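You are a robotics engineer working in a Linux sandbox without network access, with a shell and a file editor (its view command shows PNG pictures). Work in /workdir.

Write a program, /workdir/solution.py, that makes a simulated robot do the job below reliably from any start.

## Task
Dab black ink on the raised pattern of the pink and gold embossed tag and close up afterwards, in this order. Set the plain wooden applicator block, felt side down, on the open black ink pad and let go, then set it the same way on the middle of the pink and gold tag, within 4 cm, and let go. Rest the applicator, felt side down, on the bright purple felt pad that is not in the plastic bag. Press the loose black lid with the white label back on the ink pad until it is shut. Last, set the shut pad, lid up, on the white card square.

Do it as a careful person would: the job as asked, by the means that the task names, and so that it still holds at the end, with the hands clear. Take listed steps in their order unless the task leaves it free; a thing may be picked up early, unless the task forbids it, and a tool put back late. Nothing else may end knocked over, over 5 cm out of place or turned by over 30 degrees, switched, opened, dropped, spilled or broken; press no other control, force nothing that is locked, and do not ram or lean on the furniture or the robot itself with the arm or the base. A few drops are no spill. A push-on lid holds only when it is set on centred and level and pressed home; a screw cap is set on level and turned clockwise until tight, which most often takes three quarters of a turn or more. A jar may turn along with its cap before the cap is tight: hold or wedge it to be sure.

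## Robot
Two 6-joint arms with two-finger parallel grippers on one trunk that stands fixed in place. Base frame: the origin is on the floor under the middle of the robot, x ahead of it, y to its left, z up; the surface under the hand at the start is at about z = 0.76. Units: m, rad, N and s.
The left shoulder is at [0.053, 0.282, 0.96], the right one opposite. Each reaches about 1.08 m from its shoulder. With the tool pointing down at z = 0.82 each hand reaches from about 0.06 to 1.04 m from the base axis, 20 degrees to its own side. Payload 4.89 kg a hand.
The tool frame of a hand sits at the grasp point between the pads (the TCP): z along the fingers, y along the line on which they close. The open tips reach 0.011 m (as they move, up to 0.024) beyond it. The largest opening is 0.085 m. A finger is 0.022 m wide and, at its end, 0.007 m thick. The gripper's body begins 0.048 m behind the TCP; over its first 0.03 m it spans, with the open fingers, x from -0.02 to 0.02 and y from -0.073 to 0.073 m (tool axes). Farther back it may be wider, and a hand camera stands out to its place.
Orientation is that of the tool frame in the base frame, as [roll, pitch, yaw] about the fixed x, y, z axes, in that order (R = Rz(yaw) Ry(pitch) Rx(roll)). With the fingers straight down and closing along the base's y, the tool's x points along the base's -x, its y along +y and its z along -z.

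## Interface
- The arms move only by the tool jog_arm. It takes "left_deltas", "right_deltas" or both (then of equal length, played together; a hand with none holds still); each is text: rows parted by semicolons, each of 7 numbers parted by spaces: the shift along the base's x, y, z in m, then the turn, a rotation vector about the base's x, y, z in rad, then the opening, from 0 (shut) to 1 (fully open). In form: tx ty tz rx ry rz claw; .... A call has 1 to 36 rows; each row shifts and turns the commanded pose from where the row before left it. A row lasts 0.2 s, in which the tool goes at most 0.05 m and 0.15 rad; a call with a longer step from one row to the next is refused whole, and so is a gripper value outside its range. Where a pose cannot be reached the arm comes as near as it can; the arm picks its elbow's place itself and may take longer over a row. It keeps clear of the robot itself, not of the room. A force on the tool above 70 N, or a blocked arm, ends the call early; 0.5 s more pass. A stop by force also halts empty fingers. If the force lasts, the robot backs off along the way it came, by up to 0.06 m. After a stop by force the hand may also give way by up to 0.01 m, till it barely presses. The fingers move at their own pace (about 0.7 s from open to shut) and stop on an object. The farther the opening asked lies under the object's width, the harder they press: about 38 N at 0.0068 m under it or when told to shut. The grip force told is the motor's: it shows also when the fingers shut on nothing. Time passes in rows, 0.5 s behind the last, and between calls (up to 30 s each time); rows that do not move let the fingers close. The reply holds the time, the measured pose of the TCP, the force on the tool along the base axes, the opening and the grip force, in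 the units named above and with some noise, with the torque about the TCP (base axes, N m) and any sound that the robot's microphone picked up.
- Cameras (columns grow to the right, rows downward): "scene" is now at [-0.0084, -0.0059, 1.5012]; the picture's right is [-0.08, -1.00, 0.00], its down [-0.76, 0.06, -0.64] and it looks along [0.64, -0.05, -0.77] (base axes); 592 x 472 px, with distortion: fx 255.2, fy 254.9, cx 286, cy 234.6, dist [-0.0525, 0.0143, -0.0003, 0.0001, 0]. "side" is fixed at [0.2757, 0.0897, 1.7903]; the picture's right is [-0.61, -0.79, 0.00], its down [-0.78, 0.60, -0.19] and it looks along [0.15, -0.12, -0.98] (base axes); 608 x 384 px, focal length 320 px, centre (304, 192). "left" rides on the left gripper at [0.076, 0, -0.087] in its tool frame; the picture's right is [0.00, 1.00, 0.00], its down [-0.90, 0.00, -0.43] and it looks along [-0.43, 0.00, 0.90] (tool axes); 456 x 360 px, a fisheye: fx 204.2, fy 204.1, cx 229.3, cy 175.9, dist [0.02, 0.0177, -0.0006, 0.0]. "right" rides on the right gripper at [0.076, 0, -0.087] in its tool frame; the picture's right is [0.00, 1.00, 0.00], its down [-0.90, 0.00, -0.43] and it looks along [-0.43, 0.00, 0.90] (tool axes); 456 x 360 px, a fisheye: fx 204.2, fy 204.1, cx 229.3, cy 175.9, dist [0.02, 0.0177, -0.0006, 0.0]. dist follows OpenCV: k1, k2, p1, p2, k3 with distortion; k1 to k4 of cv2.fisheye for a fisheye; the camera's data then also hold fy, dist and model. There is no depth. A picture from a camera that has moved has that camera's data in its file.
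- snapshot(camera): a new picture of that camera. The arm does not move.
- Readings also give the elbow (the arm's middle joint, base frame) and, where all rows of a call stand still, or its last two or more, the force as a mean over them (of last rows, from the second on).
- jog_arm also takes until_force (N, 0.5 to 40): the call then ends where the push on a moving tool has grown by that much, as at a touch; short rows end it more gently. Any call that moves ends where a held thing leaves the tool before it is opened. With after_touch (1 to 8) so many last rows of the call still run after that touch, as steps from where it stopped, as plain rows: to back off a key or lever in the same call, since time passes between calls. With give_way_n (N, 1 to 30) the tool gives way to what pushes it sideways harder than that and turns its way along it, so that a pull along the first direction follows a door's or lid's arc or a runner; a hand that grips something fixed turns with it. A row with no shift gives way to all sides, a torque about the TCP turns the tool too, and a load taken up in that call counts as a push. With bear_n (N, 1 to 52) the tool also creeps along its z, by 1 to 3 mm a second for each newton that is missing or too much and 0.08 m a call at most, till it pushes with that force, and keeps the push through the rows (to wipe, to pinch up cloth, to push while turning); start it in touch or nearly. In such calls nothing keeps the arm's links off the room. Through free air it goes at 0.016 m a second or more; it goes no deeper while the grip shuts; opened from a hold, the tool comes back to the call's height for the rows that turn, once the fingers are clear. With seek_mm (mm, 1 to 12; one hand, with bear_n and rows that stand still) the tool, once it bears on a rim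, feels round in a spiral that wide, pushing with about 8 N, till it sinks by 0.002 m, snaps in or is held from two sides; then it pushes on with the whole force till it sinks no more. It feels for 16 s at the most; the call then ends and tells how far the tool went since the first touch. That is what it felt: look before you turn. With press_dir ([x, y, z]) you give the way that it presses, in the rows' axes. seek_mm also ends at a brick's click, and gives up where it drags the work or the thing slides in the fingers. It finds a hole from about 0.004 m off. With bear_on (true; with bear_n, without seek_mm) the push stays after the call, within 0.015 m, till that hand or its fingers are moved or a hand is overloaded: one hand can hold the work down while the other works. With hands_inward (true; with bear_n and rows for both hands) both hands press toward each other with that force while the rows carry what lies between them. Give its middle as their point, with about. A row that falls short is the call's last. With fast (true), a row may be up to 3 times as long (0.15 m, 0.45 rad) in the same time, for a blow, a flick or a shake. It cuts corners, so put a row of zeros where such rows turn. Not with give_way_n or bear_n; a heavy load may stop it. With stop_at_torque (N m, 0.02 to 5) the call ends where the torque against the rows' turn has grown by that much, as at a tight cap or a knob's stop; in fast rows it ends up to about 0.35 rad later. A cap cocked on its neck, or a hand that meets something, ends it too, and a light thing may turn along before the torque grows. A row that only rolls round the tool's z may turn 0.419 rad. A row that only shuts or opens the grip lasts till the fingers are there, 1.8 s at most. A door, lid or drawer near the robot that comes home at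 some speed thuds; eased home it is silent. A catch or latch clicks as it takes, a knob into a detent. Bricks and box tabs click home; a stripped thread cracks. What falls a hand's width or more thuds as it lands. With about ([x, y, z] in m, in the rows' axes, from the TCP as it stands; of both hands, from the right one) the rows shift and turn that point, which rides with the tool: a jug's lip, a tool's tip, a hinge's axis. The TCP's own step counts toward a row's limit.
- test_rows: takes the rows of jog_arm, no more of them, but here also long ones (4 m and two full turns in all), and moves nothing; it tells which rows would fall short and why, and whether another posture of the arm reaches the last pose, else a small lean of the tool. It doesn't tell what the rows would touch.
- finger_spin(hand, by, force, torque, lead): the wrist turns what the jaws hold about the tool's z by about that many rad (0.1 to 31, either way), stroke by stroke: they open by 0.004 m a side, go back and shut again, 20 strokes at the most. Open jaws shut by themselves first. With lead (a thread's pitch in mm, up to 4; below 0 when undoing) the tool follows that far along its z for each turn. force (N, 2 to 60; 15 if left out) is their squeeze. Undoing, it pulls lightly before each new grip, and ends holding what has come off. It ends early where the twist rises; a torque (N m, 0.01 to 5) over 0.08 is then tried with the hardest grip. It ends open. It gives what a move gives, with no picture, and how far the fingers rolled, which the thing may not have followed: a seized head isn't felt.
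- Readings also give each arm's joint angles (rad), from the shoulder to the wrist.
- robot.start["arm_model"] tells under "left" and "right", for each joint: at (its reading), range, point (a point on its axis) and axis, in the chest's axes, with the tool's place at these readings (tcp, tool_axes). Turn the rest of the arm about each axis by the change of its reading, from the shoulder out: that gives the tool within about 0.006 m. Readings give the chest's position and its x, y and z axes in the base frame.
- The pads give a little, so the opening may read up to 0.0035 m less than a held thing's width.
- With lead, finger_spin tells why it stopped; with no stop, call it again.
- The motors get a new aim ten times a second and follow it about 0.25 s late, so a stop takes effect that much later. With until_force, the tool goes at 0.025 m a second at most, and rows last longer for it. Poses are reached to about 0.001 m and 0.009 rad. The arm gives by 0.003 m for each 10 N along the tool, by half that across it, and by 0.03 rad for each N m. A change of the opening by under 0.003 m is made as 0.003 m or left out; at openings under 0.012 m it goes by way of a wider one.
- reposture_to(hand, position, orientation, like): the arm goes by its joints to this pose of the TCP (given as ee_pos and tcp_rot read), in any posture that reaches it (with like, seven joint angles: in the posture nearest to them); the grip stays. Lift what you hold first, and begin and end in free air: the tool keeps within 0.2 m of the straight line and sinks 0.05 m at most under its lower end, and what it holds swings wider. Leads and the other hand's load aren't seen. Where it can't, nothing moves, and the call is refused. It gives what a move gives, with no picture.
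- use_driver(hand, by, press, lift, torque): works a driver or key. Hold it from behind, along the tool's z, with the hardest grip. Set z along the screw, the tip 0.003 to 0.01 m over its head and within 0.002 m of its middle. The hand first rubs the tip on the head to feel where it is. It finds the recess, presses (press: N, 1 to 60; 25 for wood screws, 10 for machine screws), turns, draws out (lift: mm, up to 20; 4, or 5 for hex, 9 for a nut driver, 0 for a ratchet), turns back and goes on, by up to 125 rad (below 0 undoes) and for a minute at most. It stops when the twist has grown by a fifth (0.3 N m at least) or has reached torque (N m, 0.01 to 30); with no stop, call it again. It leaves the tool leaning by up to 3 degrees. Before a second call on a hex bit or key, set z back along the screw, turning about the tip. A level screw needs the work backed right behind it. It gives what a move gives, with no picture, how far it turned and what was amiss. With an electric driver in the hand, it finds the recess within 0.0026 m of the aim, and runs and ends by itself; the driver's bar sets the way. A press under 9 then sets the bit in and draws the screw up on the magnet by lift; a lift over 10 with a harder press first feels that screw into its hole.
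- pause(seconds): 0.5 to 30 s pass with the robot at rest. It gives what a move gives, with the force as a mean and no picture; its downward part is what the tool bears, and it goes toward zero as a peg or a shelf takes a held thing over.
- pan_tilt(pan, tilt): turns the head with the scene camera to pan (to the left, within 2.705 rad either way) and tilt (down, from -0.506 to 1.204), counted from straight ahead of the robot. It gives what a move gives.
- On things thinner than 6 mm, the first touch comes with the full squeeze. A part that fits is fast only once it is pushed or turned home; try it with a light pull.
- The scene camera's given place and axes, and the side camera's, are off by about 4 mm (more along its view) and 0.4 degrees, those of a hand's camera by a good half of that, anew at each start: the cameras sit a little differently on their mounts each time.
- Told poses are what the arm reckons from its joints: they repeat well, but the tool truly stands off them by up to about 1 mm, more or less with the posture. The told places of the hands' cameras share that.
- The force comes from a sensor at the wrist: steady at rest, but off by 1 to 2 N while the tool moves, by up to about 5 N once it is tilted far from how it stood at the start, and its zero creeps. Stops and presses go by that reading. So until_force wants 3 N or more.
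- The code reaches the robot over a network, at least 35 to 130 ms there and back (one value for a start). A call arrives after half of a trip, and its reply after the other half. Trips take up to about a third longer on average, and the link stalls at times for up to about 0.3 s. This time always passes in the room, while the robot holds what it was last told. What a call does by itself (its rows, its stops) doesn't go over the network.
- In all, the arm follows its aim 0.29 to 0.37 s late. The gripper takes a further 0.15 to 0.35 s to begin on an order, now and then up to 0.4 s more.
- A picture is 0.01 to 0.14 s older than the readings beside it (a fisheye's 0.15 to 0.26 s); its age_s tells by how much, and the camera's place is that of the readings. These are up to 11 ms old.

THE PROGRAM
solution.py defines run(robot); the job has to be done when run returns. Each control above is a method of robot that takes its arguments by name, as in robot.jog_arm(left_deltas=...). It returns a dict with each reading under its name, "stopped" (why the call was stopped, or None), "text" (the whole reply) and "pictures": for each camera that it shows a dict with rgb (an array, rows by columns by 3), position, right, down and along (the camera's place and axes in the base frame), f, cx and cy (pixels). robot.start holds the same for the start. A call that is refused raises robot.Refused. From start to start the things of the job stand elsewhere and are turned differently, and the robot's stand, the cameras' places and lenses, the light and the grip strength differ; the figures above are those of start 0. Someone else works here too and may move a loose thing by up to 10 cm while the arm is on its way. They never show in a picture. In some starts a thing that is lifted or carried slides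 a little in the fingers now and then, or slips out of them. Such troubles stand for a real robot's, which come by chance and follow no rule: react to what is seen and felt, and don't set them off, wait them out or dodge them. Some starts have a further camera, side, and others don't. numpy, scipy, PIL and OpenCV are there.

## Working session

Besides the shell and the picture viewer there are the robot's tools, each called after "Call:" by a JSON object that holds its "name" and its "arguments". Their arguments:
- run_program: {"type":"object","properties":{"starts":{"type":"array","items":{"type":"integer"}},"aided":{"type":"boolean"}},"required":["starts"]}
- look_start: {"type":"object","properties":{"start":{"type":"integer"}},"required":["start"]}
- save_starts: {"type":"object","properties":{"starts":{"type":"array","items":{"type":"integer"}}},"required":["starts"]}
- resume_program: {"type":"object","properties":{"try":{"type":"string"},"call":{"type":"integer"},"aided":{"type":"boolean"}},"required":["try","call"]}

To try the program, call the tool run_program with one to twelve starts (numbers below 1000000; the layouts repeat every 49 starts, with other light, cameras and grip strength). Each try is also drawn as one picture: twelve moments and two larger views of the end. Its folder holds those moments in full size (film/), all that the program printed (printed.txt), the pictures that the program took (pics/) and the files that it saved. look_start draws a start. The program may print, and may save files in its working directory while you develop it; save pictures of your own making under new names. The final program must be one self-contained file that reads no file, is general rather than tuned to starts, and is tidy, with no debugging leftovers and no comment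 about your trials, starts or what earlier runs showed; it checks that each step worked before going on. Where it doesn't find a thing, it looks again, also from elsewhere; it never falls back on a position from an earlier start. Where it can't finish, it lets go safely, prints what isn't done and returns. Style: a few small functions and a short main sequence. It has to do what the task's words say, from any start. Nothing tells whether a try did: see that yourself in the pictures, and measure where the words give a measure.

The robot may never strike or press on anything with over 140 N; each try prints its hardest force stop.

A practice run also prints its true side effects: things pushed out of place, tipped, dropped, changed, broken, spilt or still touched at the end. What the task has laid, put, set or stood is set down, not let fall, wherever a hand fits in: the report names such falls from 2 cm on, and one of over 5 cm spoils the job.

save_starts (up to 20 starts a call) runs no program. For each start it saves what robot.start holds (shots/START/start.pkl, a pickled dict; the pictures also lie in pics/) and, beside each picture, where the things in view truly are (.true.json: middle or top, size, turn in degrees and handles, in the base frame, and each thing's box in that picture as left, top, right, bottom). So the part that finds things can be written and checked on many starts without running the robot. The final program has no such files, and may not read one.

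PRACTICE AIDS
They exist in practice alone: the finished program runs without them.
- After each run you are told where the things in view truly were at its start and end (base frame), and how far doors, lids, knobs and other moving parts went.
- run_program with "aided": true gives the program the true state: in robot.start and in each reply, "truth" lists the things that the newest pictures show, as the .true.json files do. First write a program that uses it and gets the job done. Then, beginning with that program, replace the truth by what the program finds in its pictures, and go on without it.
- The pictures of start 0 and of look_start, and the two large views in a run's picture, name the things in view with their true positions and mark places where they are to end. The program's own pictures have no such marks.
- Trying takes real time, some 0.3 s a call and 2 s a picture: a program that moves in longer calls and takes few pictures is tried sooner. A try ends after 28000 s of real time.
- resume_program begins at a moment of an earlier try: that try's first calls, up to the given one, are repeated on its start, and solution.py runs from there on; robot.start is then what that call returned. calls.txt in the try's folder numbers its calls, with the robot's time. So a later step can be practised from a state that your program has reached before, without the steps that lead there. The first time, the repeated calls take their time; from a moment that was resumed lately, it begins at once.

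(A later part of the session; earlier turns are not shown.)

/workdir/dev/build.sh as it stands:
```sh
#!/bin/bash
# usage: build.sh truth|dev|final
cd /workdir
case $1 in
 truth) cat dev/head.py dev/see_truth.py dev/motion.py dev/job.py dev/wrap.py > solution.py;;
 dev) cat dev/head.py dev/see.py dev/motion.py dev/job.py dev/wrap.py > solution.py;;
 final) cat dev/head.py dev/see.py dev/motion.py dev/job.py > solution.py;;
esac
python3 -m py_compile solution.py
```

```bash
cd /workdir/dev; cat job.py; cat wrap.py; cat lg.sh
```

```text
# ---------------------------------------------------------------- keeping track of the table

SWEEP = np.array([*product((0.4, 0.52), (-0.3, -0.1, 0.1, 0.3)), *product([0.64], (-0.18, 0.0, 0.18)),
                  *product((0.76, 0.88, 1.0), (0.0, 0.18))])


class Bench:
    """The robot at the table, and the places where it last saw the things."""

    def __init__(self, robot):
        self.robot = robot
        self.arms = self.left, self.right = Arm(robot, 'left'), Arm(robot, 'right')
        self.places = {}    # of the things that are taken to be still where they were seen
        self.last_seen = {}
        self.overview = self.close_up = self.sheet = None
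        self.grasp = None   # while a thing is in the fingers
        self.first_grasp = {}
        self.failures = 0   # of the present step

    def other(self, arm):
        return self.right if arm is self.left else self.left

    def arm_for(self, near):
        """The far side is for the left arm: the right one would pass the press's lever."""
        return self.left if near[0] > 0.75 or near[1] > 0 else self.right

    def aside(self):
        """0 at first, then -1 and 1 by turns: after a failure things are looked at from elsewhere."""
        return (-1) ** self.failures if self.failures else 0

    def survey(self):
        """Take in the whole table with the head camera."""
        self.robot.pan_tilt(pan=0.12 * self.aside(), tilt=0.85)
        self.overview = self.robot.snapshot(camera='scene')['pictures']['scene']
        self.sheet = candidates(self.overview, SHEET)[0]

    def floor(self, thing, xy):
        """The height of what the thing would stand on at xy."""
        return TABLE + max([other.height for other, place in self.places.items()
                            if other.height < thing.height and covers(other, place, xy)], default=0)

    def look(self, thing, near, arm=None, yaw=None):
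        """Look for the thing from close above near, and note its place. False if it is not there."""
        arm = arm or self.arm_for(near)
        self.places.pop(thing, None)
        self.other(arm).park()
        for _ in range(3):
            pose = viewpoint(arm, near, yaw, 0.03 * self.aside())
            if pose is None:
                break
            arm.opening = OPEN
            arm.travel(pose)
            self.close_up = arm.picture()
            place = recognise(self.close_up, thing, near[:2], self.floor(thing, near[:2]))
            if place is None:
                break
            if distance(place, near) < 0.025 and place[2] == self.floor(thing, place[:2]):
                self.places[thing] = self.last_seen[thing] = place
                break
            near = place
        return thing in self.places

    def find(self, thing):
        """The thing's place. Unless it is known, the likely spots are looked at, and then the whole table."""
        if thing not in self.places:
            spots = candidates(self.overview, thing) + list(SWEEP)
            require(any(self.look(thing, near) for near in spots), 'the %s is not to be seen' % thing.name)
        return self.places[thing]

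    def pad_is_open(self):
        """Whether the bare ink pad shows where it stood, or where the head camera suggests."""
        return any(self.look(PAD, near) for near in [self.last_seen[PAD]] + candidates(self.overview, PAD)[:1])

    def let_go(self):
        """Put back whatever is still held, and take the hands away."""
        if self.grasp:
            arm, width, take = self.grasp[:3]
            if arm.holds(width):
                height = max(arm.pose[2], take[2] + CARRY / 2)
                arm.move(arm.at_height(height), np.r_[take[:2], height, take[3:]], step=0.025)
                arm.lower(take[2] - 0.01)
            self.release()
        for arm in sorted(self.arms, key=lambda arm: arm.opening):
            arm.park()

    def release(self):
        arm = self.grasp.arm
        arm.grip(self.grasp.width + 0.014)
        self.grasp = None
        arm.move(shifted(arm.pose, up=0.04))


def viewpoint(arm, near, yaw, aside):
    """The most upright pose in reach from which the hand camera sees the spot near, clear of the fingers."""
    for tilt in np.arange(0, 0.75, 0.12):
        for heading in [yaw] * (yaw is not None) + [arm.bearing(near)]:
            pose = np.r_[near[:2] + turned([0.02 - 0.12 * np.tan(tilt), aside], heading), TRAVEL_Z, heading, tilt]
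            if arm.reaches(pose):
                return pose
    return None


# ---------------------------------------------------------------- planning

Grasp = namedtuple('Grasp', 'arm width take leave turn slide')
Slide = namedtuple('Slide', 'pin path')


def plan_slide(sheet, arm, place):
    """Where the other hand holds the craft sheet down, and the way along which this one draws the felt off it."""
    inner = np.array([SHEET.length, SHEET.width]) / 2 - 0.025
    wanted = turned(place[:2] + [0.02, -0.085 * arm.side] - sheet[:2], -sheet[3])
    spot = sheet[:2] + turned(np.clip(wanted, -inner, inner), sheet[3])
    if (place[1] - spot[1]) * arm.side < 0.075:
        return None
    way = direction(spot, place)
    length = next(far for far in np.arange(0.07, 0.5, 0.01) if not covers(SHEET, sheet, place[:2] + far * way, 0.04))
    stages = (0, 0.015), (min(0.06, length - 0.04), 0.025), (length - 0.03, 0.028), (length, CARRY)
    path = np.array([np.r_[far * way, up, 0, 0] for far, up in stages])
    return Slide(tip_pose(spot, TABLE, 1.13 * arm.side, 0.6, 0), path)


def grasps(bench, thing, target, arm):
    """The ways for this arm to take the thing and to leave it on the target, each with a cost."""
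    start, goal = bench.find(thing), bench.find(target)
    small = thing is APPLICATOR
    clearance = 0.008 if small else thing.height - 0.009   # the ink pad is taken by its lid
    on_sheet = small and start[2] == TABLE and covers(SHEET, bench.sheet, start[:2], 0.045)
    slide = plan_slide(bench.sheet, arm, start) if on_sheet else None
    turns = np.arange(0, 2 * np.pi, np.pi / (6 if small else 1 if thing is LID else 2))
    for quarter, tilt in product(range(0, 4, 1 if small else 2), np.arange(0, 0.9, 0.09)):
        width = thing.length if quarter % 2 else thing.width
        off = wrap(start[3] + quarter * np.pi / 2 - arm.bearing(start))
        take = tip_pose(start[:2], start[2] + clearance, arm.bearing(start) + off, tilt, width)
        cost = (6 * tilt + 0.4 * (quarter % 2) + (1.5 if on_sheet else 0.3) * off ** 2 + 2 * distance(arm.base, start)
                + 100 * (on_sheet and not slide))
        for turn in turns:
            off = wrap(goal[3] + turn + quarter * np.pi / 2 - arm.bearing(goal))
            leave = tip_pose(goal[:2], goal[2] + target.height + clearance, arm.bearing(goal) + off, tilt, width)
            askew = abs(wrap(turn, np.pi)) if target in (PAD, FELT) else 0
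            yield (cost + 1.5 * askew + 0.3 * off ** 2 + 2 * distance(arm.base, goal),
                   Grasp(arm, width, take, leave, turn, slide))


def plan(bench, thing, target, arms):
    """The cheapest grasp whose poses are all in reach."""
    reaches = lru_cache(None)(lambda arm, *pose: arm.reaches(np.array(pose)))
    options = [option for arm in arms for option in grasps(bench, thing, target, arm)]
    for _, grasp in sorted(options, key=lambda option: option[0]):
        poses = [grasp.take, shifted(grasp.take, up=TRAVEL_Z - grasp.take[2]), shifted(grasp.leave, OVERSHOOT, CARRY)]
        if grasp.slide:
            poses.append(grasp.take + grasp.slide.path[-1])
        if all(reaches(grasp.arm, *pose) for pose in poses):
            return grasp
    raise Trouble('no grasp of the %s is in reach' % thing.name)


# ---------------------------------------------------------------- the steps

NUDGES = [np.zeros(4)] + [sign * nudge for nudge in np.diag([0.0013, 0.0013, 0, 0.02])[[0, 1, 3]] for sign in (1, -1)]


def pick(bench, thing, target):
    """Take a fresh look at the thing and grip it. Returns the place that it had."""
    grasp = plan(bench, thing, target, bench.arms)
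    arm = grasp.arm
    if thing is LID:   # it has to fit closely, so the same camera sees both parts
        require(bench.look(PAD, bench.find(PAD), arm, grasp.leave[3]), 'the ink pad is gone')
    require(bench.look(thing, bench.find(thing), arm, grasp.take[3]), 'the %s is gone' % thing.name)
    grasp = plan(bench, thing, target, [arm])
    place = bench.places.pop(thing)
    held = arm.close_on(grasp.take, grasp.width)
    bench.grasp = grasp._replace(take=arm.pose)
    bench.first_grasp.setdefault(thing, bench.grasp)
    require(held, 'the grip missed the %s' % thing.name)
    return place


def draw_off_sheet(bench):
    """The felt clings to the craft sheet: hold the sheet down and draw the felt off it slowly."""
    arm, helper = bench.grasp.arm, bench.other(bench.grasp.arm)
    pin, path = bench.grasp.slide.pin, bench.grasp.take + bench.grasp.slide.path
    arm.move(path[0], step=0.002)
    helper.opening = 0
    helper.travel(shifted(pin, up=0.025))
    helper.lower(pin[2] - 0.01, step=0.002)
    helper.move(shifted(helper.pose, up=-0.003), step=0.002)
    arm.move(*path[1:], step=0.001)
    helper.park()


def set_down(bench, thing, target, taken_at, nudge=NUDGES[0]):
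    """Carry the thing over, line it up with the target in one picture of both, and lower it till it touches."""
    arm, width, take, leave, turn, _ = bench.grasp
    height = take[2] - taken_at[2] + TABLE + CARRY
    arm.move(arm.at_height(height), shifted(np.r_[leave[:2], height, leave[3:]], OVERSHOOT), step=0.025)
    require(arm.holds(width), 'the %s slipped' % thing.name)
    picture, carried = arm.picture(), taken_along(taken_at, take, arm.pose)
    if thing is LID:
        carried = lid_in_fingers(picture, carried)
    last_seen = bench.places.pop(target)
    goal = confirm(picture, target, last_seen, (thing, carried))
    require(goal is not None or (bench.failures and thing is not LID), 'the %s has moved' % target.name)
    goal = bench.places[target] = last_seen if goal is None else goal
    yaw = carried[3] + wrap(goal[3] + turn - carried[3], np.pi)
    arm.move(taken_along(arm.pose, carried, np.r_[goal[:2], carried[2], yaw] + nudge), step=0.02)
    require(arm.lower(leave[2] - 0.014, force=3.5, step=0.002), 'the %s met nothing' % thing.name)


def check_placed(bench, arm, thing, target):
    """See that the thing stands where the target was, and that the target has not gone from under it."""
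    goal = bench.places[target]
    stands = bench.look(thing, goal, arm, arm.pose[3]) and distance(bench.places[thing], goal) < 0.012
    seen = recognise(bench.close_up, target, goal[:2], TABLE)
    if seen is not None and distance(seen, goal) > 0.02:
        del bench.places[target]
    require(stands and target in bench.places, 'the %s is not on the %s' % (thing.name, target.name))


def dab(bench, target):
    """Set the applicator on the target and let go."""
    taken_at = pick(bench, APPLICATOR, target)
    arm = bench.grasp.arm
    if bench.grasp.slide:
        draw_off_sheet(bench)
    set_down(bench, APPLICATOR, target, taken_at)
    bench.release()
    check_placed(bench, arm, APPLICATOR, target)


def shut_pad(bench):
    """Press the lid on the ink pad until it snaps in. If it doesn't, lift it and set it on a little differently."""
    taken_at = pick(bench, LID, PAD)
    arm = bench.grasp.arm
    for nudge in NUDGES:
        set_down(bench, LID, PAD, taken_at, nudge)
        arm.lower(arm.pose[2] - 0.024, force=25, step=0.0007)
        if 'snap' in arm.reply['text']:
            bench.release()
            require(bench.look(SHUT_PAD, bench.places.pop(PAD), arm, arm.pose[3]), 'the ink pad is gone')
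            return
    raise Trouble('the lid did not snap in')


def push_off(arm, lid, pad):
    """Push the lid outward with the fingertips, which skim the ink pad."""
    line = np.linspace(pad[:2] - 0.1 * direction(pad, lid), pad[:2] + 0.2 * direction(pad, lid), 150)
    yaw = arm.facing(lid, np.arctan2(*direction(pad, lid) * [1, -1]))
    start, end = (tip_pose(xy, TABLE + PAD.height + 0.0015, yaw, 0, 0)
                  for xy in (line[covers(FALLEN_LID, lid, line, 0.018)][0], line[covers(PAD, pad, line, 0.03)][-1]))
    arm.opening = 0
    arm.travel(shifted(start, up=0.03))
    if not arm.lower(start[2]):
        arm.move(end, step=0.03)


def free_lid(bench):
    """If the lid has fallen on or against the ink pad, take it back by its outer end or, with no room for that, push it off."""
    for _ in range(3):
        arm, pad = bench.first_grasp[LID].arm, bench.last_seen[PAD]
        if not any(bench.look(FALLEN_LID, pad[:2] + turned([far, 0], arm.bearing(pad)), arm) for far in (0, 0.08)):
            return
        lid = bench.places.pop(FALLEN_LID)
        if distance(lid, pad) < 0.012 or not covers(PAD, pad, footprint(FALLEN_LID, lid), 0.015).any():
            return
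        end = max(lid[:2] + turned([[0.025, 0], [-0.025, 0]], lid[3]), key=lambda xy: distance(xy, pad))
        held = arm.close_on(tip_pose(end, TABLE + 0.003, arm.facing(lid, lid[3]), 0, LID.width), LID.width)
        bench.grasp = bench.first_grasp[LID]
        bench.let_go()
        if not held:
            push_off(arm, lid, pad)
        bench.look(PAD, pad, arm)


def put_pad_on_card(bench):
    """Lifting the pad by its lid also proves that it is shut."""
    taken_at = pick(bench, SHUT_PAD, CARD)
    arm, leave = bench.grasp.arm, bench.grasp.leave
    set_down(bench, SHUT_PAD, CARD, taken_at)
    whole = arm.pose[2] > leave[2] - 0.005
    bench.release()
    check_placed(bench, arm, SHUT_PAD, CARD)
    require(whole and not bench.look(PAD, taken_at, arm), 'the lid came without the pad')


STEPS = [('set the applicator on the ink pad', lambda bench: dab(bench, PAD)),
         ('set the applicator on the tag', lambda bench: dab(bench, TAG)),
         ('rest the applicator on the purple felt', lambda bench: dab(bench, FELT)),
         ('shut the ink pad', shut_pad),
         ('set the ink pad on the card', put_pad_on_card)]
SHUTTING = 3


def run(robot):
    bench, step = Bench(robot), 0
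    for attempt in range(20):
        try:
            if bench.failures or not attempt:
                bench.let_go()
                bench.survey()
                if step >= SHUTTING:
                    bench.places.clear()
                    if step == SHUTTING and LID in bench.first_grasp:
                        free_lid(bench)
                    step = SHUTTING if bench.pad_is_open() else SHUTTING + 1
            STEPS[step][1](bench)
            step, bench.failures = step + 1, 0
        except (Trouble, robot.Refused) as trouble:
            print('Could not %s: %s' % (STEPS[step][0], trouble))
            bench.failures += 1
        if step == len(STEPS) or bench.failures == 6:
            break
    try:
        bench.let_go()
    except (Trouble, robot.Refused) as trouble:
        print('Could not put the hands away: %s' % trouble)
    for what, _ in STEPS[step:]:
        print('Not done: %s.' % what)


# ---- development wrapper: logs calls, keeps pictures with the truth
import pickle, builtins, time
TRUE={}; RECORD=[]; LOG=None
NAMES={'applicator':'wooden ink applicator','ink pad':'black ink pad','lid':'ink pad lid','fallen lid':'ink pad lid','shut ink pad':'black ink pad','tag':'inked embossed tag','purple felt':'purple felt pad','card':'white mount board square','craft sheet':'stained craft sheet'}
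def true_place(thing,T=None):
    T=TRUE if T is None else T
    t=T.get(NAMES[thing.name])
    if t is None:
        REF={'fluted lid':(0.621,0.339),'foil tape roll':(0.706,0.397),'press lever':(0.818,-0.385),'upper die':(0.762,-0.385),'purple felt pad':(0.866,0.124),'stained craft sheet':(0.698,0.125)}
        n=next((n for n in REF if n in T),None)
        if n and thing.name in('lid','craft sheet'):
            off=np.round((np.array(T[n]['centre'][:2])-REF[n])/0.05)*0.05
            return np.r_[off+(0.42,0),TABLE,np.pi/2] if thing.name=='lid' else np.r_[off+(0.698,0.125),TABLE,0.064]
        return None
    if 'own_corners' in t:
        c=np.array(t['own_corners'])[:,:2]; d=max(c[1]-c[0],c[3]-c[0] if len(c)>3 else c[2]-c[1],key=np.linalg.norm); yaw=np.arctan2(d[1],d[0]); z=TABLE
        if thing.name=='craft sheet': return np.r_[c.mean(0),z,yaw]
    else: yaw=np.radians(t['yaw'])+(np.pi/2 if thing.name=='tag' else 0); z=t['foot_top_z'][0]-(0.003 if thing.name=='applicator' else 0)
    return np.r_[t['centre'][:2],z,yaw]
def log(*a):
    if LOG: builtins.print(*a,file=LOG,flush=True)
class Spy:
    def __init__(s,robot): s.r=robot; s.start=robot.start; s.Refused=robot.Refused; s.n=0; s.last=robot.start; s.note(robot.start)
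    def note(s,o):
        for t in o.get('truth') or []:
            n=t['name']
            if n in TRUE and n not in('clean felt pad','bottle cap',"applicator's hook tape",'used brown applicator felt') and np.linalg.norm(np.subtract(t['centre'],TRUE[n]['centre']))>0.003:
                log('   MOVED',n,TRUE[n]['centre'],TRUE[n].get('yaw'),'->',t['centre'],t.get('yaw'),t.get('tilt'),t.get('top_z'))
            TRUE[n]=t
        for c,p in (o.get('pictures') or {}).items():
            p['truth']={n:t for n,t in TRUE.items() if n in NAMES.values() or n=='used brown applicator felt'}; p['shown']=[t['name'] for t in o.get('truth') or []]; p['cam']=c; p['n']=s.n
            p['readings']={k:v for k,v in s.last.items() if k.startswith(c+'_') or k=='t'}
    def __getattr__(s,name):
        def call(**k):
            o=getattr(s.r,name)(**k); s.n+=1
            if 'left_ee_pos' in o: s.last=o
            if name=='jog_arm':
                h='left' if 'left_deltas' in k else 'right'
                extra=[l[:130] for l in o['text'].split('\n') if not l.startswith(('left_','right_','t:','chest','head','left joints','right joints'))]
                R=Rotation.from_euler('xyz',o[h+'_tcp_rot']).as_matrix()
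                log(s.n,h[0],k[h+'_deltas'].count(';')+1,k.get('until_force',''),'t',o['t'],o[h+'_ee_pos'],np.round(np.degrees([np.arctan2(-R[0,1],R[1,1]),np.arcsin(-R[2,0])]),1),o[h+'_wrist_force'],o[h+'_gripper_width'],*extra)
            else: log(s.n,name,k)
            s.note(o); return o
        return call
def recorded(name):
    f=globals()[name]
    def g(picture,*a):
        t0=time.process_time(); out=f(picture,*a)
        thing,a=(LID,a) if name=='lid_in_fingers' else (a[0],a[1:]); tp=true_place(thing); kw={}
        if name=='confirm': kw={'behind':(a[1][0].name,a[1][1])}; a=a[:1]
        RECORD.append(dict(fn=name,pic=picture,thing=thing.name,args=a,kw=kw,out=out,true=tp))
        o=out[0] if name=='candidates' else out; e=''
        if o is not None and tp is not None: e='err %.1f mm %.1f deg'%(distance(o,tp)*1e3,np.degrees(wrap(o[3]-tp[3],np.pi/2 if thing is CARD else np.pi)))
        log('  ',name,thing.name,None if out is None else np.round(out,4).tolist(),'true',None if tp is None else np.round(tp,3).tolist(),e,'%.1fs'%(time.process_time()-t0))
        return out
    globals()[name]=g
job=run
def run(robot):
    global LOG
    TRUE.clear(); RECORD.clear(); LOG=open('log.txt','w')
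    if not globals().get('_done'):
        globals()['_done']=True
        for n in ('candidates','recognise','confirm','lid_in_fingers'): recorded(n)
        globals()['print']=lambda *a: (log('PRINT',*a),builtins.print(str(a[0])[:150]))
        p0=plan
        def plan2(*a):
            t0=time.process_time(); g=p0(*a); log('   PLAN',a[1].name,a[2].name,g.arm.name,g.width,np.round(g.take,3),np.round(g.leave,3),round(g.turn,2),g.slide and np.round([g.slide.pin[:2],g.take[:2]+g.slide.path[-1][:2]],3).tolist(),'%.1fs'%(time.process_time()-t0)); return g
        globals()['plan']=plan2
    spy=Spy(robot)
    try:
        job(spy)
        if TRUE:
            spy.snapshot(camera='scene')
            log('END',*[(n,TRUE[n]['centre'],TRUE[n].get('foot_top_z')) for n in ('wooden ink applicator','used brown applicator felt','purple felt pad','black ink pad','ink pad lid','white mount board square') if n in TRUE])
            robot.pan_tilt(pan=0.0,tilt=-0.4)
    finally:
        pickle.dump(RECORD,open('record.pkl','wb'))
#!/bin/bash
# lg.sh run pattern before after
grep -v "snapshot\|candidates\|pan_tilt" /workdir/runs/$1/log.txt | sed 's/stopped in row/STOP/; s/the force on the tool changed.*/force/; s/; the commanded.*//; s/wooden ink //; s/None None/-/g; s/ 0\.0s$//' | cut -c1-${W:-165} | grep -B$3 -A$4 -m${M:-9} "$2"
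```

```bash
cd /workdir; dev/build.sh final; wc -l solution.py; cp solution.py dev/final_v1.py
```

```text
720 solution.py
```

Call:
{"name": "run_program", "arguments": {"starts": [220,221,222,223]}}

```text
start 220: the program ran to its end; ended at 242 s after 100 calls; force stops 0; side effects: none; picture: runs/043_start220/film.png
truly, at the start (base frame, m): wooden ink applicator middle [0.747, 0.042, 0.773], turned -51.0 degrees; black ink pad middle [0.709, -0.174, 0.768], turned 17.0 degrees; inked embossed tag middle [0.468, 0.156, 0.761], turned -145.0 degrees; purple felt pad middle [0.966, 0.124, 0.761], its own corners [[0.941, 0.131, 0.761], [0.966, 0.103, 0.761], [0.986, 0.113, 0.761], [0.968, 0.147, 0.761]], 100% lying open; white mount board square middle [0.509, -0.219, 0.761], turned -33.0 degrees; ink pad lid middle [0.52, 0.0, 0.766], turned -90.0 degrees; press lever middle [0.918, -0.385, 0.997], turned to -0.0 degrees (shut 0.0, open 80.0); fluted lid middle [0.721, 0.339, 0.78], turned -120.0 degrees; embossing powder jar middle [0.721, 0.339, 0.771], turned -120.0 degrees; upper die middle [0.862, -0.385, 0.848], slid to -0.0 (shut 0.0, open 0.038); stained craft sheet middle [0.798, 0.125, 0.76], its own corners [[0.652, 0.226, 0.76], [0.666, 0.006, 0.76], [0.944, 0.024, 0.76], [0.93, 0.244, 0.76]], 100% lying open; embossing press middle [0.87, -0.385, 0.837], turned -90.0 degrees; smooth foil tag middle [0.88, -0.211, 0.761], turned -94.0 degrees; embossed silver tag middle [0.855, -0.099, 0.761], turned -82.0 degrees; green felt pad middle [0.844, 0.335, 0.77], its own corners [[0.823, 0.345, 0.766], [0.839, 0.313, 0.771], [0.864, 0.323, 0.774], [0.851, 0.357, 0.77]], 100% lying open; speckled grey felt pad middle [0.876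, 0.245, 0.762], its own corners [[0.853, 0.261, 0.761], [0.854, 0.232, 0.762], [0.898, 0.229, 0.762], [0.898, 0.258, 0.761]], 100% lying open
truly, at the end (base frame, m): wooden ink applicator middle [0.966, 0.121, 0.776], turned 127.0 degrees; black ink pad middle [0.507, -0.218, 0.77], turned 57.0 degrees; inked embossed tag middle [0.468, 0.156, 0.761], turned -145.0 degrees; purple felt pad middle [0.966, 0.124, 0.762], its own corners [[0.941, 0.132, 0.761], [0.965, 0.102, 0.761], [0.985, 0.112, 0.761], [0.968, 0.146, 0.762]], 100% lying open; white mount board square middle [0.509, -0.219, 0.761], turned -33.0 degrees; ink pad lid middle [0.507, -0.218, 0.777], turned -123.0 degrees
truly, parts that move: press lever turns from 0 (shut) to 80 (open) degrees: -0 at the start, -0 to -0 on the way, -0 at the end; upper die slides from 0 (shut) to 38 (open) mm: -0 at the start, -0 to -0 on the way, -0 at the end; heat tool switch slides from 0 (shut) to 10 (open) mm: 0 at the start, 0 to 0 on the way, 0 at the end

start 221: the program ran to its end; ended at 246 s after 106 calls; force stops 0; side effects: none; picture: runs/043_start221/film.png
truly, at the start (base frame, m): wooden ink applicator middle [0.85, 0.018, 0.773], turned 42.0 degrees; black ink pad middle [0.62, -0.196, 0.768], turned 113.0 degrees; inked embossed tag middle [0.36, 0.25, 0.761], turned 138.0 degrees; purple felt pad middle [0.916, 0.124, 0.761], its own corners [[0.891, 0.131, 0.761], [0.916, 0.103, 0.761], [0.936, 0.113, 0.761], [0.918, 0.147, 0.761]], 100% lying open; white mount board square middle [0.491, -0.137, 0.761], turned 155.0 degrees; fluted lid middle [0.671, 0.339, 0.78], turned -120.0 degrees; embossing powder jar middle [0.671, 0.339, 0.771], turned -120.0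 degrees; foil tape roll middle [0.756, 0.397, 0.768], turned -90.0 degrees; green felt pad middle [0.794, 0.335, 0.77], its own corners [[0.773, 0.345, 0.766], [0.789, 0.313, 0.771], [0.814, 0.323, 0.774], [0.801, 0.357, 0.77]], 100% lying open; tan felt pad middle [0.79, 0.337, 0.767], its own corners [[0.772, 0.353, 0.763], [0.784, 0.316, 0.768], [0.807, 0.323, 0.771], [0.799, 0.359, 0.766]], 100% lying open; clean felt pad middle [0.795, 0.327, 0.763], its own corners [[0.785, 0.348, 0.762], [0.771, 0.326, 0.764], [0.805, 0.306, 0.765], [0.82, 0.328, 0.762]], 100% lying open; clean felt pad middle [0.802, 0.329, 0.767], its own corners [[0.792, 0.343, 0.764], [0.789, 0.314, 0.766], [0.812, 0.314, 0.769], [0.817, 0.344, 0.769]], 100% lying open; magenta felt pad middle [0.807, 0.359, 0.765], its own corners [[0.798, 0.372, 0.762], [0.785, 0.352, 0.762], [0.817, 0.344, 0.767], [0.829, 0.366, 0.768]], 100% lying open; speckled grey felt pad middle [0.826, 0.245, 0.762], its own corners [[0.803, 0.261, 0.761], [0.804, 0.232, 0.762], [0.848, 0.23, 0.762], [0.848, 0.258, 0.761]], 100% lying open; upper die middle [0.812, -0.385, 0.848], slid to -0.0 (shut 0.0, open 0.038); stained craft sheet middle [0.748, 0.125, 0.76], its own corners [[0.602, 0.226, 0.76], [0.616, 0.006, 0.76], [0.894, 0.024, 0.762], [0.88, 0.244, 0.76]], 100% lying open
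truly, at the end (base frame, m): wooden ink applicator middle [0.915, 0.119, 0.776], turned -52.0 degrees; black ink pad middle [0.492, -0.136, 0.77], turned -115.0 degrees; inked embossed tag middle [0.36, 0.25, 0.761], turned 138.0 degrees; purple felt pad middle [0.916, 0.124, 0.761], its own corners [[0.892, 0.132, 0.764], [0.916, 0.103, 0.761], [0.936, 0.113, 0.761], [0.918, 0.147, 0.761]], 100% lying open; white mount board square middle [0.491, -0.137, 0.761], turned 155.0 degrees; fluted lid middle [0.671, 0.339, 0.78], turned -120.0 degrees; embossing powder jar middle [0.671, 0.339, 0.771], turned -120.0 degrees
truly, parts that move: upper die slides from 0 (shut) to 38 (open) mm: -0 at the start, -0 to -0 on the way, -0 at the end; press lever turns from 0 (shut) to 80 (open) degrees: -0 at the start, -0 to -0 on the way, -0 at the end; heat tool switch slides from 0 (shut) to 10 (open) mm: 0 at the start, 0 to 0 on the way, 0 at the end

start 222: the program ran to its end; ended at 203 s after 90 calls; force stops 0; side effects: none; picture: runs/043_start222/film.png
truly, at the start (base frame, m): wooden ink applicator middle [1.023, -0.032, 0.773], turned -4.0 degrees; black ink pad middle [0.684, -0.214, 0.768], turned 99.0 degrees; inked embossed tag middle [0.507, 0.289, 0.761], turned -161.0 degrees; purple felt pad middle [0.916, 0.124, 0.761], its own corners [[0.891, 0.131, 0.761], [0.916, 0.103, 0.761], [0.936, 0.113, 0.761], [0.918, 0.147, 0.761]], 100% lying open; white mount board square middle [0.542, -0.234, 0.761], turned 8.0 degrees; press lever middle [0.868, -0.385, 0.997], turned to -0.0 degrees (shut 0.0, open 80.0); fluted lid middle [0.671, 0.339, 0.78], turned -120.0 degrees; embossing powder jar middle [0.671, 0.339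, 0.771], turned -120.0 degrees; upper die middle [0.812, -0.385, 0.848], slid to -0.0 (shut 0.0, open 0.038); stained craft sheet middle [0.748, 0.125, 0.76], its own corners [[0.602, 0.226, 0.76], [0.616, 0.006, 0.76], [0.894, 0.024, 0.76], [0.88, 0.244, 0.76]], 100% lying open; green felt pad middle [0.794, 0.335, 0.77], its own corners [[0.773, 0.345, 0.766], [0.789, 0.313, 0.771], [0.814, 0.323, 0.774], [0.801, 0.357, 0.77]], 100% lying open; tan felt pad middle [0.79, 0.337, 0.767], its own corners [[0.772, 0.353, 0.763], [0.784, 0.316, 0.768], [0.807, 0.323, 0.771], [0.799, 0.359, 0.766]], 100% lying open; clean felt pad middle [0.795, 0.327, 0.763], its own corners [[0.785, 0.348, 0.762], [0.771, 0.326, 0.764], [0.805, 0.306, 0.765], [0.82, 0.328, 0.762]], 100% lying open; clean felt pad middle [0.802, 0.329, 0.767], its own corners [[0.792, 0.343, 0.764], [0.789, 0.314, 0.766], [0.812, 0.314, 0.769], [0.817, 0.344, 0.769]], 100% lying open; speckled grey felt pad middle [0.826, 0.245, 0.762], its own corners [[0.803, 0.261, 0.761], [0.804, 0.232, 0.762], [0.848, 0.23, 0.762], [0.848, 0.258, 0.761]], 100% lying open; foil tape roll middle [0.756, 0.397, 0.768], turned -90.0 degrees
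truly, at the end (base frame, m): wooden ink applicator middle [0.917, 0.118, 0.776], turned 129.0 degrees; black ink pad middle [0.541, -0.231, 0.77], turned 8.0 degrees; inked embossed tag middle [0.507, 0.289, 0.761], turned -161.0 degrees; purple felt pad middle [0.916, 0.125, 0.761], its own corners [[0.891, 0.133, 0.761], [0.916, 0.103, 0.761], [0.935, 0.113, 0.761], [0.918, 0.147, 0.761]], 100% lying open; white mount board square middle [0.542, -0.234, 0.761], turned 8.0 degrees; ink pad lid middle [0.541, -0.231, 0.777], turned -172.0 degrees; fluted lid middle [0.671, 0.339, 0.78], turned -120.0 degrees; embossing powder jar middle [0.671, 0.339, 0.771], turned -120.0 degrees
truly, parts that move: press lever turns from 0 (shut) to 80 (open) degrees: -0 at the start, -0 to -0 on the way, -0 at the end; upper die slides from 0 (shut) to 38 (open) mm: -0 at the start, -0 to -0 on the way, -0 at the end; heat tool switch slides from 0 (shut) to 10 (open) mm: 0 at the start, 0 to 0 on the way, 0 at the end

start 223: the program ran to its end; ended at 232 s after 98 calls; force stops 0; side effects: none; picture: runs/043_start223/film.png
truly, at the start (base frame, m): wooden ink applicator middle [0.835, -0.047, 0.773], turned 9.0 degrees; black ink pad middle [0.625, -0.193, 0.768], turned -43.0 degrees; inked embossed tag middle [0.374, 0.271, 0.761], turned -165.0 degrees; purple felt pad middle [0.916, 0.074, 0.761], its own corners [[0.891, 0.081, 0.761], [0.916, 0.053, 0.761], [0.936, 0.063, 0.761], [0.918, 0.097, 0.761]], 100% lying open; white mount board square middle [0.354, -0.316, 0.761], turned -54.0 degrees; press lever middle [0.868, -0.435, 0.997], turned to -0.0 degrees (shut 0.0, open 80.0); upper die middle [0.812, -0.435, 0.848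], slid to -0.0 (shut 0.0, open 0.038); fluted lid middle [0.671, 0.289, 0.78], turned -120.0 degrees; embossing powder jar middle [0.671, 0.289, 0.771], turned -120.0 degrees; embossing press middle [0.82, -0.435, 0.837], turned -90.0 degrees; smooth foil tag middle [0.83, -0.261, 0.761], turned -94.0 degrees; ink pad lid middle [0.47, -0.05, 0.766], turned -90.0 degrees; foil tape roll middle [0.756, 0.347, 0.768], turned -90.0 degrees; stained craft sheet middle [0.748, 0.075, 0.76], its own corners [[0.602, 0.176, 0.76], [0.616, -0.044, 0.76], [0.894, -0.026, 0.761], [0.88, 0.194, 0.76]], 100% lying open; embossed silver tag middle [0.805, -0.149, 0.761], turned -82.0 degrees; green felt pad middle [0.794, 0.285, 0.77], its own corners [[0.773, 0.295, 0.766], [0.789, 0.263, 0.771], [0.813, 0.273, 0.774], [0.801, 0.307, 0.77]], 100% lying open
truly, at the end (base frame, m): wooden ink applicator middle [0.915, 0.071, 0.776], turned -52.0 degrees; black ink pad middle [0.353, -0.316, 0.77], turned 36.0 degrees; inked embossed tag middle [0.374, 0.272, 0.761], turned -165.0 degrees; purple felt pad middle [0.916, 0.074, 0.762], its own corners [[0.891, 0.082, 0.761], [0.915, 0.052, 0.761], [0.935, 0.063, 0.761], [0.918, 0.097, 0.761]], 100% lying open; white mount board square middle [0.354, -0.316, 0.761], turned -54.0 degrees; ink pad lid middle [0.353, -0.316, 0.777], turned -144.0 degrees; fluted lid middle [0.671, 0.289, 0.78], turned -120.0 degrees
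truly, parts that move: press lever turns from 0 (shut) to 80 (open) degrees: -0 at the start, -0 to -0 on the way, -0 at the end; upper die slides from 0 (shut) to 38 (open) mm: -0 at the start, -0 to -0 on the way, -0 at the end; heat tool switch slides from 0 (shut) to 10 (open) mm: 0 at the start, 0 to 0 on the way, 0 at the end
```

```bash
cd /workdir/dev; ls -lt --time-style=+%H:%M exp_*; for f in exp_felt.py exp_stretch.py exp_wipe.py exp_slow.py; do echo "== $f"; cat $f | cut -c1-200 | head -40; done; ls ../runs | sed 's/_start.*//' | uniq -c | tr '\n' ' '
```

```text
-rw-r--r-- 1 agent agent  535 09:47 exp_side.py
-rw-r--r-- 1 agent agent 1065 08:52 exp_drop.py
-rw-r--r-- 1 agent agent  686 04:03 exp_seek.py
-rw-r--r-- 1 agent agent 1640 03:00 exp_fine.py
-rw-r--r-- 1 agent agent 1449 02:58 exp_felt.py
-rw-r--r-- 1 agent agent 1679 02:55 exp_wipe.py
-rw-r--r-- 1 agent agent  538 02:52 exp_down.py
-rw-r--r-- 1 agent agent 1296 02:46 exp_press.py
-rw-r--r-- 1 agent agent 1565 02:38 exp_slow.py
-rw-r--r-- 1 agent agent 1405 02:34 exp_stretch.py
-rw-r--r-- 1 agent agent 1333 02:29 exp_tips.py
-rw-r--r-- 1 agent agent 1508 02:24 exp_slide.py
== exp_felt.py

def run(robot):
    log=open('log.txt','w'); say=print
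    globals()['print']=lambda *a,**k: say(*a,file=log,flush=True)
    w=World(robot)
    for a in w.arms: a.park()
    w.note(robot.pan_tilt(pan=0.0,tilt=0.85)); w.snap('scene','s')
    L,R=w.arms; p=w.pose(APP); arm=R; FE='used brown applicator felt'
    yaw=wrap(p[2]+0.6*arm.side,np.pi)-0.6*arm.side
    a=grasp_pose(p[:2],yaw,0,0.036,0.76,0.008)
    arm.claw=0.62; arm.move(np.r_[a[:2],0.88,a[3:]],a+[0,0,.02,0,0]); arm.move(a,step=0.01); arm.grip(0)
    def check(tag):
        b=arm.cmd.copy(); w.T.pop(FE,None)
        arm.move(arm.at(a[2]+0.06)); w.snap('right','c'); w.snap('scene','c'); t=w.T.get(FE); say(tag,t and (t['centre'],t['yaw'],t['tilt']),w.T[APP]['centre'])
        return t if t and t['centre'][2]<0.77 else None
    off=None
    for F in (1,3,6,12,20):
        arm.move(arm.at(a[2]+0.003)); arm.move(arm.at(a[2]-F/2400),step=0.002); f0=w.last['right_wrist_force']
        arm.move(arm.cmd+[0.015,0,0,0,0],step=0.003); f1=w.last['right_wrist_force']
        off=check('slide %s %s'%(f0,f1))
        if off: break
    if off:
        for F in (1,3,6,12,25):
            arm.move(np.r_[off['centre'][:2],a[2]+0.004,a[3:]]); arm.move(arm.at(a[2]-F/2400),step=0.002); o=w.last
            off=check('press %s %s'%(o['right_wrist_force'],'heard' in o['text']))
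            if not off: break
    arm.move(arm.at(a[2]+0.001)); arm.grip(0.05); arm.move(arm.at(0.86)); arm.park()
== exp_stretch.py

def run(robot):
    import builtins
    log=open('log.txt','w'); builtins_print=print
    globals()['print']=lambda *a,**k: builtins_print(*a,file=log,flush=True)
    w=World(robot)
    for a in w.arms: a.park()
    w.note(robot.pan_tilt(pan=0.0,tilt=0.85)); w.snap('scene','s')
    def sh(tag):
        w.snap('scene',tag)
        t=w.T.get('stained craft sheet'); a=w.T[APP]; builtins_print(tag,t['top_z'],'app',a['foot_top_z'][0],a['tilt'],w.last[arm.name+'_wrist_force'][2],arm.width()); return t['top_z']
    L,R=w.arms; p=w.pose(APP); arm=L if p[1]>0 else R
    for k,wd in ((0,0.036),(1,0.056)):
        p=w.pose(APP)
        yaw=wrap(p[2]+k*np.pi/2+0.5*arm.side,np.pi)-0.5*arm.side
        a=grasp_pose(p[:2],yaw,0,wd,0.76,0.006)
        arm.claw=(wd+0.012)/0.085; arm.move(np.r_[a[:2],0.84,a[3:]],a+[0,0,.02,0,0]); arm.move(a,step=0.01); arm.grip(wd+0.003)
        arm.move(a-[0,0,.012,0,0],step=0.002,until_force=10); arm.move(arm.at(arm.cmd[2]-0.007),step=0.002); sh('pressed %d'%k)
        arm.grip(wd+0.008); sh('spread')
        arm.grip(wd+0.016); sh('spread')
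        arm.move(a,step=0.004); sh('up')
        arm.grip(0)
        z=arm.cmd[2]
        arm.move(arm.at(z+0.010),step=0.002); top=sh('LIFTED')
        arm.move(arm.at(z-0.003),step=0.002,until_force=3.5); arm.grip(wd+0.012); arm.move(arm.at(0.84))
        if top<0.769: break
    arm.park(); robot.pan_tilt(pan=0.0,tilt=-0.4)
== exp_wipe.py

def run(robot):
    log=open('log.txt','w'); say=print
    globals()['print']=lambda *a,**k: say(*a,file=log,flush=True)
    w=World(robot)
    for a in w.arms: a.park()
    w.note(robot.pan_tilt(pan=0.0,tilt=0.85)); w.snap('scene','s')
    def sh(tag):
        w.snap('scene',tag)
        t=w.T.get('stained craft sheet'); a=w.T[APP]; say(tag,t['top_z'],t['centre'][:2],'app',a['foot_top_z'][0],a['tilt'],w.last[lift.name+'_wrist_force'][1:],w.last[pin.name+'_wrist_force'][2],w.T.
    L,R=w.arms; p=w.pose(APP)
    f=w.T[FELT]['centre']; dx,dy=f[0]-0.866,f[1]-0.124
    if p[1]-dy>0.15: lift,pin=L,R
    else: lift,pin=R,L
    q=p[:2]+[0,0.075*pin.side]
    yaw=wrap(p[2]+0.6*lift.side,np.pi)-0.6*lift.side
    for t in np.arange(0,0.7,0.09):
        a=grasp_pose(p[:2],yaw,t,0.036,0.76,0.008)
        if lift.can(a): break
    g=grasp_pose(q,-pin.side*np.radians(65),0.6,0.0,0.76,0.0)
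    pin.claw=0; pin.move(np.r_[g[:2],0.88,g[3:]],g+[0,0,.012,0,0]); pin.move(g-[0,0,.01,0,0],step=0.002,until_force=4)
    pin.move(pin.at(pin.cmd[2]-0.005),step=0.002)
    lift.claw=0.62; lift.move(np.r_[a[:2],0.88,a[3:]],a+[0,0,.02,0,0]); lift.move(a,step=0.01); lift.grip(0)
    lift.move(lift.at(a[2]-0.004),step=0.001); sh('press')
    b=lift.cmd.copy(); D=p[1]-dy-0.015+0.045
    for d in (0.01,0.03,0.06,D):
        lift.move(b+[0,d*lift.side,0,0,0],step=0.003); sh('%.3f'%d)
    lift.move(lift.at(0.82)); sh('up')
    pin.move(pin.at(0.86)); pin.park()
    lift.move(lift.at(0.78),step=0.004,until_force=3.5); lift.grip(0.05); lift.move(lift.at(0.86)); lift.park(); sh('down'); robot.pan_tilt(pan=0.0,tilt=-0.4)
== exp_slow.py

def run(robot):
    import os
    log=open('log.txt','w'); say=print
    globals()['print']=lambda *a,**k: say(*a,file=log,flush=True)
    w=World(robot)
    for a in w.arms: a.park()
    w.note(robot.pan_tilt(pan=0.0,tilt=0.85)); w.snap('scene','s')
    def sh(tag):
        w.snap('scene',tag)
        t=w.T.get('stained craft sheet'); a=w.T[APP]; say(tag,t['top_z'],t['centre'][:2],'app',a['foot_top_z'][0],w.last[lift.name+'_wrist_force'][1:]); return t['top_z']
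    L,R=w.arms; p=w.pose(APP)
    f=w.T[FELT]['centre']; dx,dy=f[0]-0.866,f[1]-0.124
    if p[1]-dy>0.15: lift,pin=L,R
    else: lift,pin=R,L
    q=p[:2]+[0,0.075*pin.side]
    yaw=wrap(p[2],np.pi)
    if abs(yaw)>0.8: yaw=wrap(p[2]+0.5*lift.side,np.pi)-0.5*lift.side
    for t in np.arange(0,0.7,0.09):
        a=grasp_pose(p[:2],yaw,t,0.036,0.76,0.008)
        if lift.can(a): break
    g=grasp_pose(q,-pin.side*np.radians(65),0.6,0.0,0.76,0.0)
    pin.claw=0; pin.move(np.r_[g[:2],0.88,g[3:]],g+[0,0,.012,0,0]); pin.move(g-[0,0,.01,0,0],step=0.002,until_force=4)
    pin.move(pin.at(pin.cmd[2]-0.003),step=0.002)
    lift.claw=0.62; lift.move(np.r_[a[:2],0.88,a[3:]],a+[0,0,.02,0,0]); lift.move(a,step=0.01); lift.grip(0); sh('grip')
    lift.move(lift.at(a[2]+0.005),step=0.001); sh('up5')
    b=lift.cmd.copy()
    for d in (0.005,0.01,0.02,0.03,0.045,0.06,0.08,0.1,0.12,0.14,0.16,0.18):
        lift.move(b+[0,d*lift.side,0,0,0],step=0.0005)
        if sh(str(d))<0.7645: break
    lift.move(lift.at(0.80)); sh('up')
    pin.move(pin.at(0.86)); pin.park(); robot.pan_tilt(pan=0.0,tilt=-0.4)
      1 004       1 005       1 006       3 007       3 008       3 009       2 010       3 011       3 012       3 013       3 014       3 015       1 016       2 017       1 018       2 019       4 020      10 021       1 022       3 023       6 024       8 025       1 026       1 027       1 028       1 029       1 030       1 031       1 032       1 033       1 034       1 035       1 036       1 037      10 038       1 039       1 040       1 041       8 042       4 043 
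```

```bash
cd /workdir/runs; grep -l "^slide\|^press " */printed.txt 2>/dev/null | head; for f in $(grep -l "^slide" */printed.txt); do echo $f; cut -c1-200 $f | head -20; done; cd ../dev; W=200 M=3 ./lg.sh 042_start215 "PLAN" 2 14 | head -70
```

```text
015_start12/printed.txt
015_start13/printed.txt
015_start2/printed.txt
017_start12/printed.txt
017_start2/printed.txt
018_start18/printed.txt
018_start18/printed.txt
slide [0.0, 0.1, 0.3] [-0.6, 0.2, 0.1] None [0.656, -0.096, 0.833]
slide [-1.1, -0.9, 3.5] [-2.4, -0.1, 4.2] None [0.671, -0.096, 0.834]
slide [-1.5, -0.5, 6.3] [-3.5, -0.2, 6.7] None [0.686, -0.096, 0.833]
slide [-3.9, -1.5, 11.1] [-4.4, -0.2, 11.0] None [0.701, -0.095, 0.833]
slide [-2.3, -2.0, 16.2] [-4.3, -0.7, 14.8] None [0.716, -0.096, 0.835]
8 r 16  t 25.2 [0.6603, -0.1932, 0.88] [20.6 -0.1] [-0.4, 0.0, 0.0] 0.0851
   recognise ink pad [0.6457, -0.2084, 0.76, 1.4685] true [0.644, -0.21, 0.76, -1.676] err 2.3 mm 0.1 deg 0.2s
   PLAN applicator ink pad left 0.056 [ 0.784  0.197  0.788 -0.601  0.   ] [ 0.646 -0.208  0.804 -0.102  0.   ] 0.0 [[0.8, 0.104], [0.752, 0.333]] 2.6s
10 r 16  t 29.6 [0.3599, -0.5192, 0.9994] [-0. -0.] [-0.1, 0.4, -0.2] 0.0851
11 l 20  t 34.4 [0.8002, 0.1854, 0.8798] [-34.7  -0.1] [-0.3, 0.1, -0.1] 0.0851
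   recognise applicator [0.7836, 0.1969, 0.76, 0.9649] true [0.785, 0.2, 0.76, 0.96] err 3.5 mm 0.3 deg 0.3s
   PLAN applicator ink pad left 0.056 [ 0.784  0.197  0.788 -0.606  0.   ] [ 0.646 -0.208  0.804 -0.102  0.   ] 0.0 [[0.8, 0.104], [0.751, 0.333]]
13 l 4  t 36.8 [0.7836, 0.197, 0.8185] [-34.7  -0. ] [-0.3, 0.2, 0.6] 0.0704
14 l 6 5 t 38.8 [0.7833, 0.197, 0.7881] [-34.7  -0. ] [-0.7, 0.3, 0.2] 0.0704
15 l 1  t 41.1 [0.7834, 0.1971, 0.7884] [-34.7  -0. ] [-1.1, 0.3, -0.2] 0.056
   MOVED applicator [0.785, 0.2, 0.773] 55.0 -> [0.783, 0.197, 0.773] 55.0 0 None
16 l 8  t 43.5 [0.7836, 0.1973, 0.8028] [-34.7  -0. ] [-0.6, 0.3, -0.8] 0.056
   MOVED applicator [0.783, 0.197, 0.773] 55.0 -> [0.783, 0.197, 0.787] 55.0 0 None
   MOVED stained craft sheet [0.747, 0.173, 0.761] None -> [0.747, 0.173, 0.766] - 0.779
   MOVED black felt pad [0.843, 0.256, 0.762] None -> [0.844, 0.257, 0.767] - 0.772
   MOVED speckled grey felt pad [0.825, 0.293, 0.762] None -> [0.826, 0.294, 0.768] - 0.775
17 r 24  t 50.1 [0.7995, 0.1038, 0.8114] [64.8 34.2] [-1.1, -0.9, 1.2] 0.0
18 r 18 4 t 53.9 [0.7998, 0.1035, 0.7865] [64.7 34.3] [-0.7, -0.6, 2.7] 0.0 STOP 16 (right hand): force
   MOVED black felt pad [0.844, 0.257, 0.767] None -> [0.845, 0.256, 0.774] - 0.779
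   MOVED speckled grey felt pad [0.826, 0.294, 0.768] None -> [0.828, 0.299, 0.771] - 0.78
19 r 2  t 55.1 [0.7998, 0.1035, 0.7864] [64.8 34.4] [-1.9, -1.0, 7.0] 0.0
--
31 l 18  t 110.0 [0.7237, 0.124, 0.8796] [-21.4   0.1] [-0.6, 0.4, 0.4] 0.0851
   recognise applicator [0.7223, 0.1542, 0.76, 1.0584] true [0.725, 0.157, 0.757, 1.065] err 3.9 mm -0.4 deg 0.3s
   PLAN applicator ink pad right 0.036 [0.722 0.154 0.791 1.058 0.   ] [ 0.646 -0.208  0.807  1.468  0.   ] 0.0 [[0.738, 0.248], [0.69, 0.018]] 1.9s
33 l 18  t 114.8 [0.3593, 0.5195, 1.0] [ 0.2 -0. ] [-0.9, 0.4, 0.2] 0.0851
34 r 23  t 121.2 [0.7566, 0.145, 0.8798] [40.9 -0.2] [-0.1, -0.3, 0.1] 0.0851
   recognise applicator [0.7256, 0.1573, 0.76, 1.0617] true [0.725, 0.157, 0.757, 1.065] err 0.7 mm -0.2 deg 0.3s
   PLAN applicator ink pad right 0.036 [0.726 0.157 0.791 1.062 0.   ] [ 0.646 -0.208  0.807  1.468  0.   ] 0.0 [[0.742, 0.251], [0.691, 0.011]]
36 r 6  t 124.2 [0.7255, 0.1574, 0.8209] [60.9  0. ] [-0.1, -0.2, 0.3] 0.0506
37 r 6 5 t 126.2 [0.7258, 0.1574, 0.791] [60.8 -0. ] [-0.4, 0.3, -0.1] 0.0506
38 r 1  t 128.3 [0.7257, 0.1574, 0.7911] [60.8 -0. ] [-0.4, 0.3, 0.3] 0.0358
39 r 8  t 130.6 [0.7257, 0.1574, 0.8064] [60.8 -0. ] [-0.1, 0.1, -0.4] 0.0358
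   MOVED applicator [0.726, 0.156, 0.771] 61.0 -> [0.726, 0.157, 0.786] 61.0 0 None
40 l 22  t 137.0 [0.7412, 0.2505, 0.8117] [-64.6  34.5] [-0.2, -0.6, 0.3] 0.0
41 l 18 4 t 140.8 [0.7416, 0.2505, 0.7875] [-64.4  34.5] [-0.5, -0.2, 1.8] 0.0 STOP 16 (left hand): force
42 l 2  t 141.9 [0.7416, 0.2505, 0.7873] [-64.5  34.6] [-1.9, -0.5, 7.2] 0.0
43 r 36  t 149.9 [0.7175, 0.1227, 0.8126] [60.8 -0. ] [0.0, 0.1, -0.4] 0.0358
   MOVED applicator [0.725, 0.157, 0.786] 61.0 -> [0.718, 0.122, 0.789] 61.0 1 None
```

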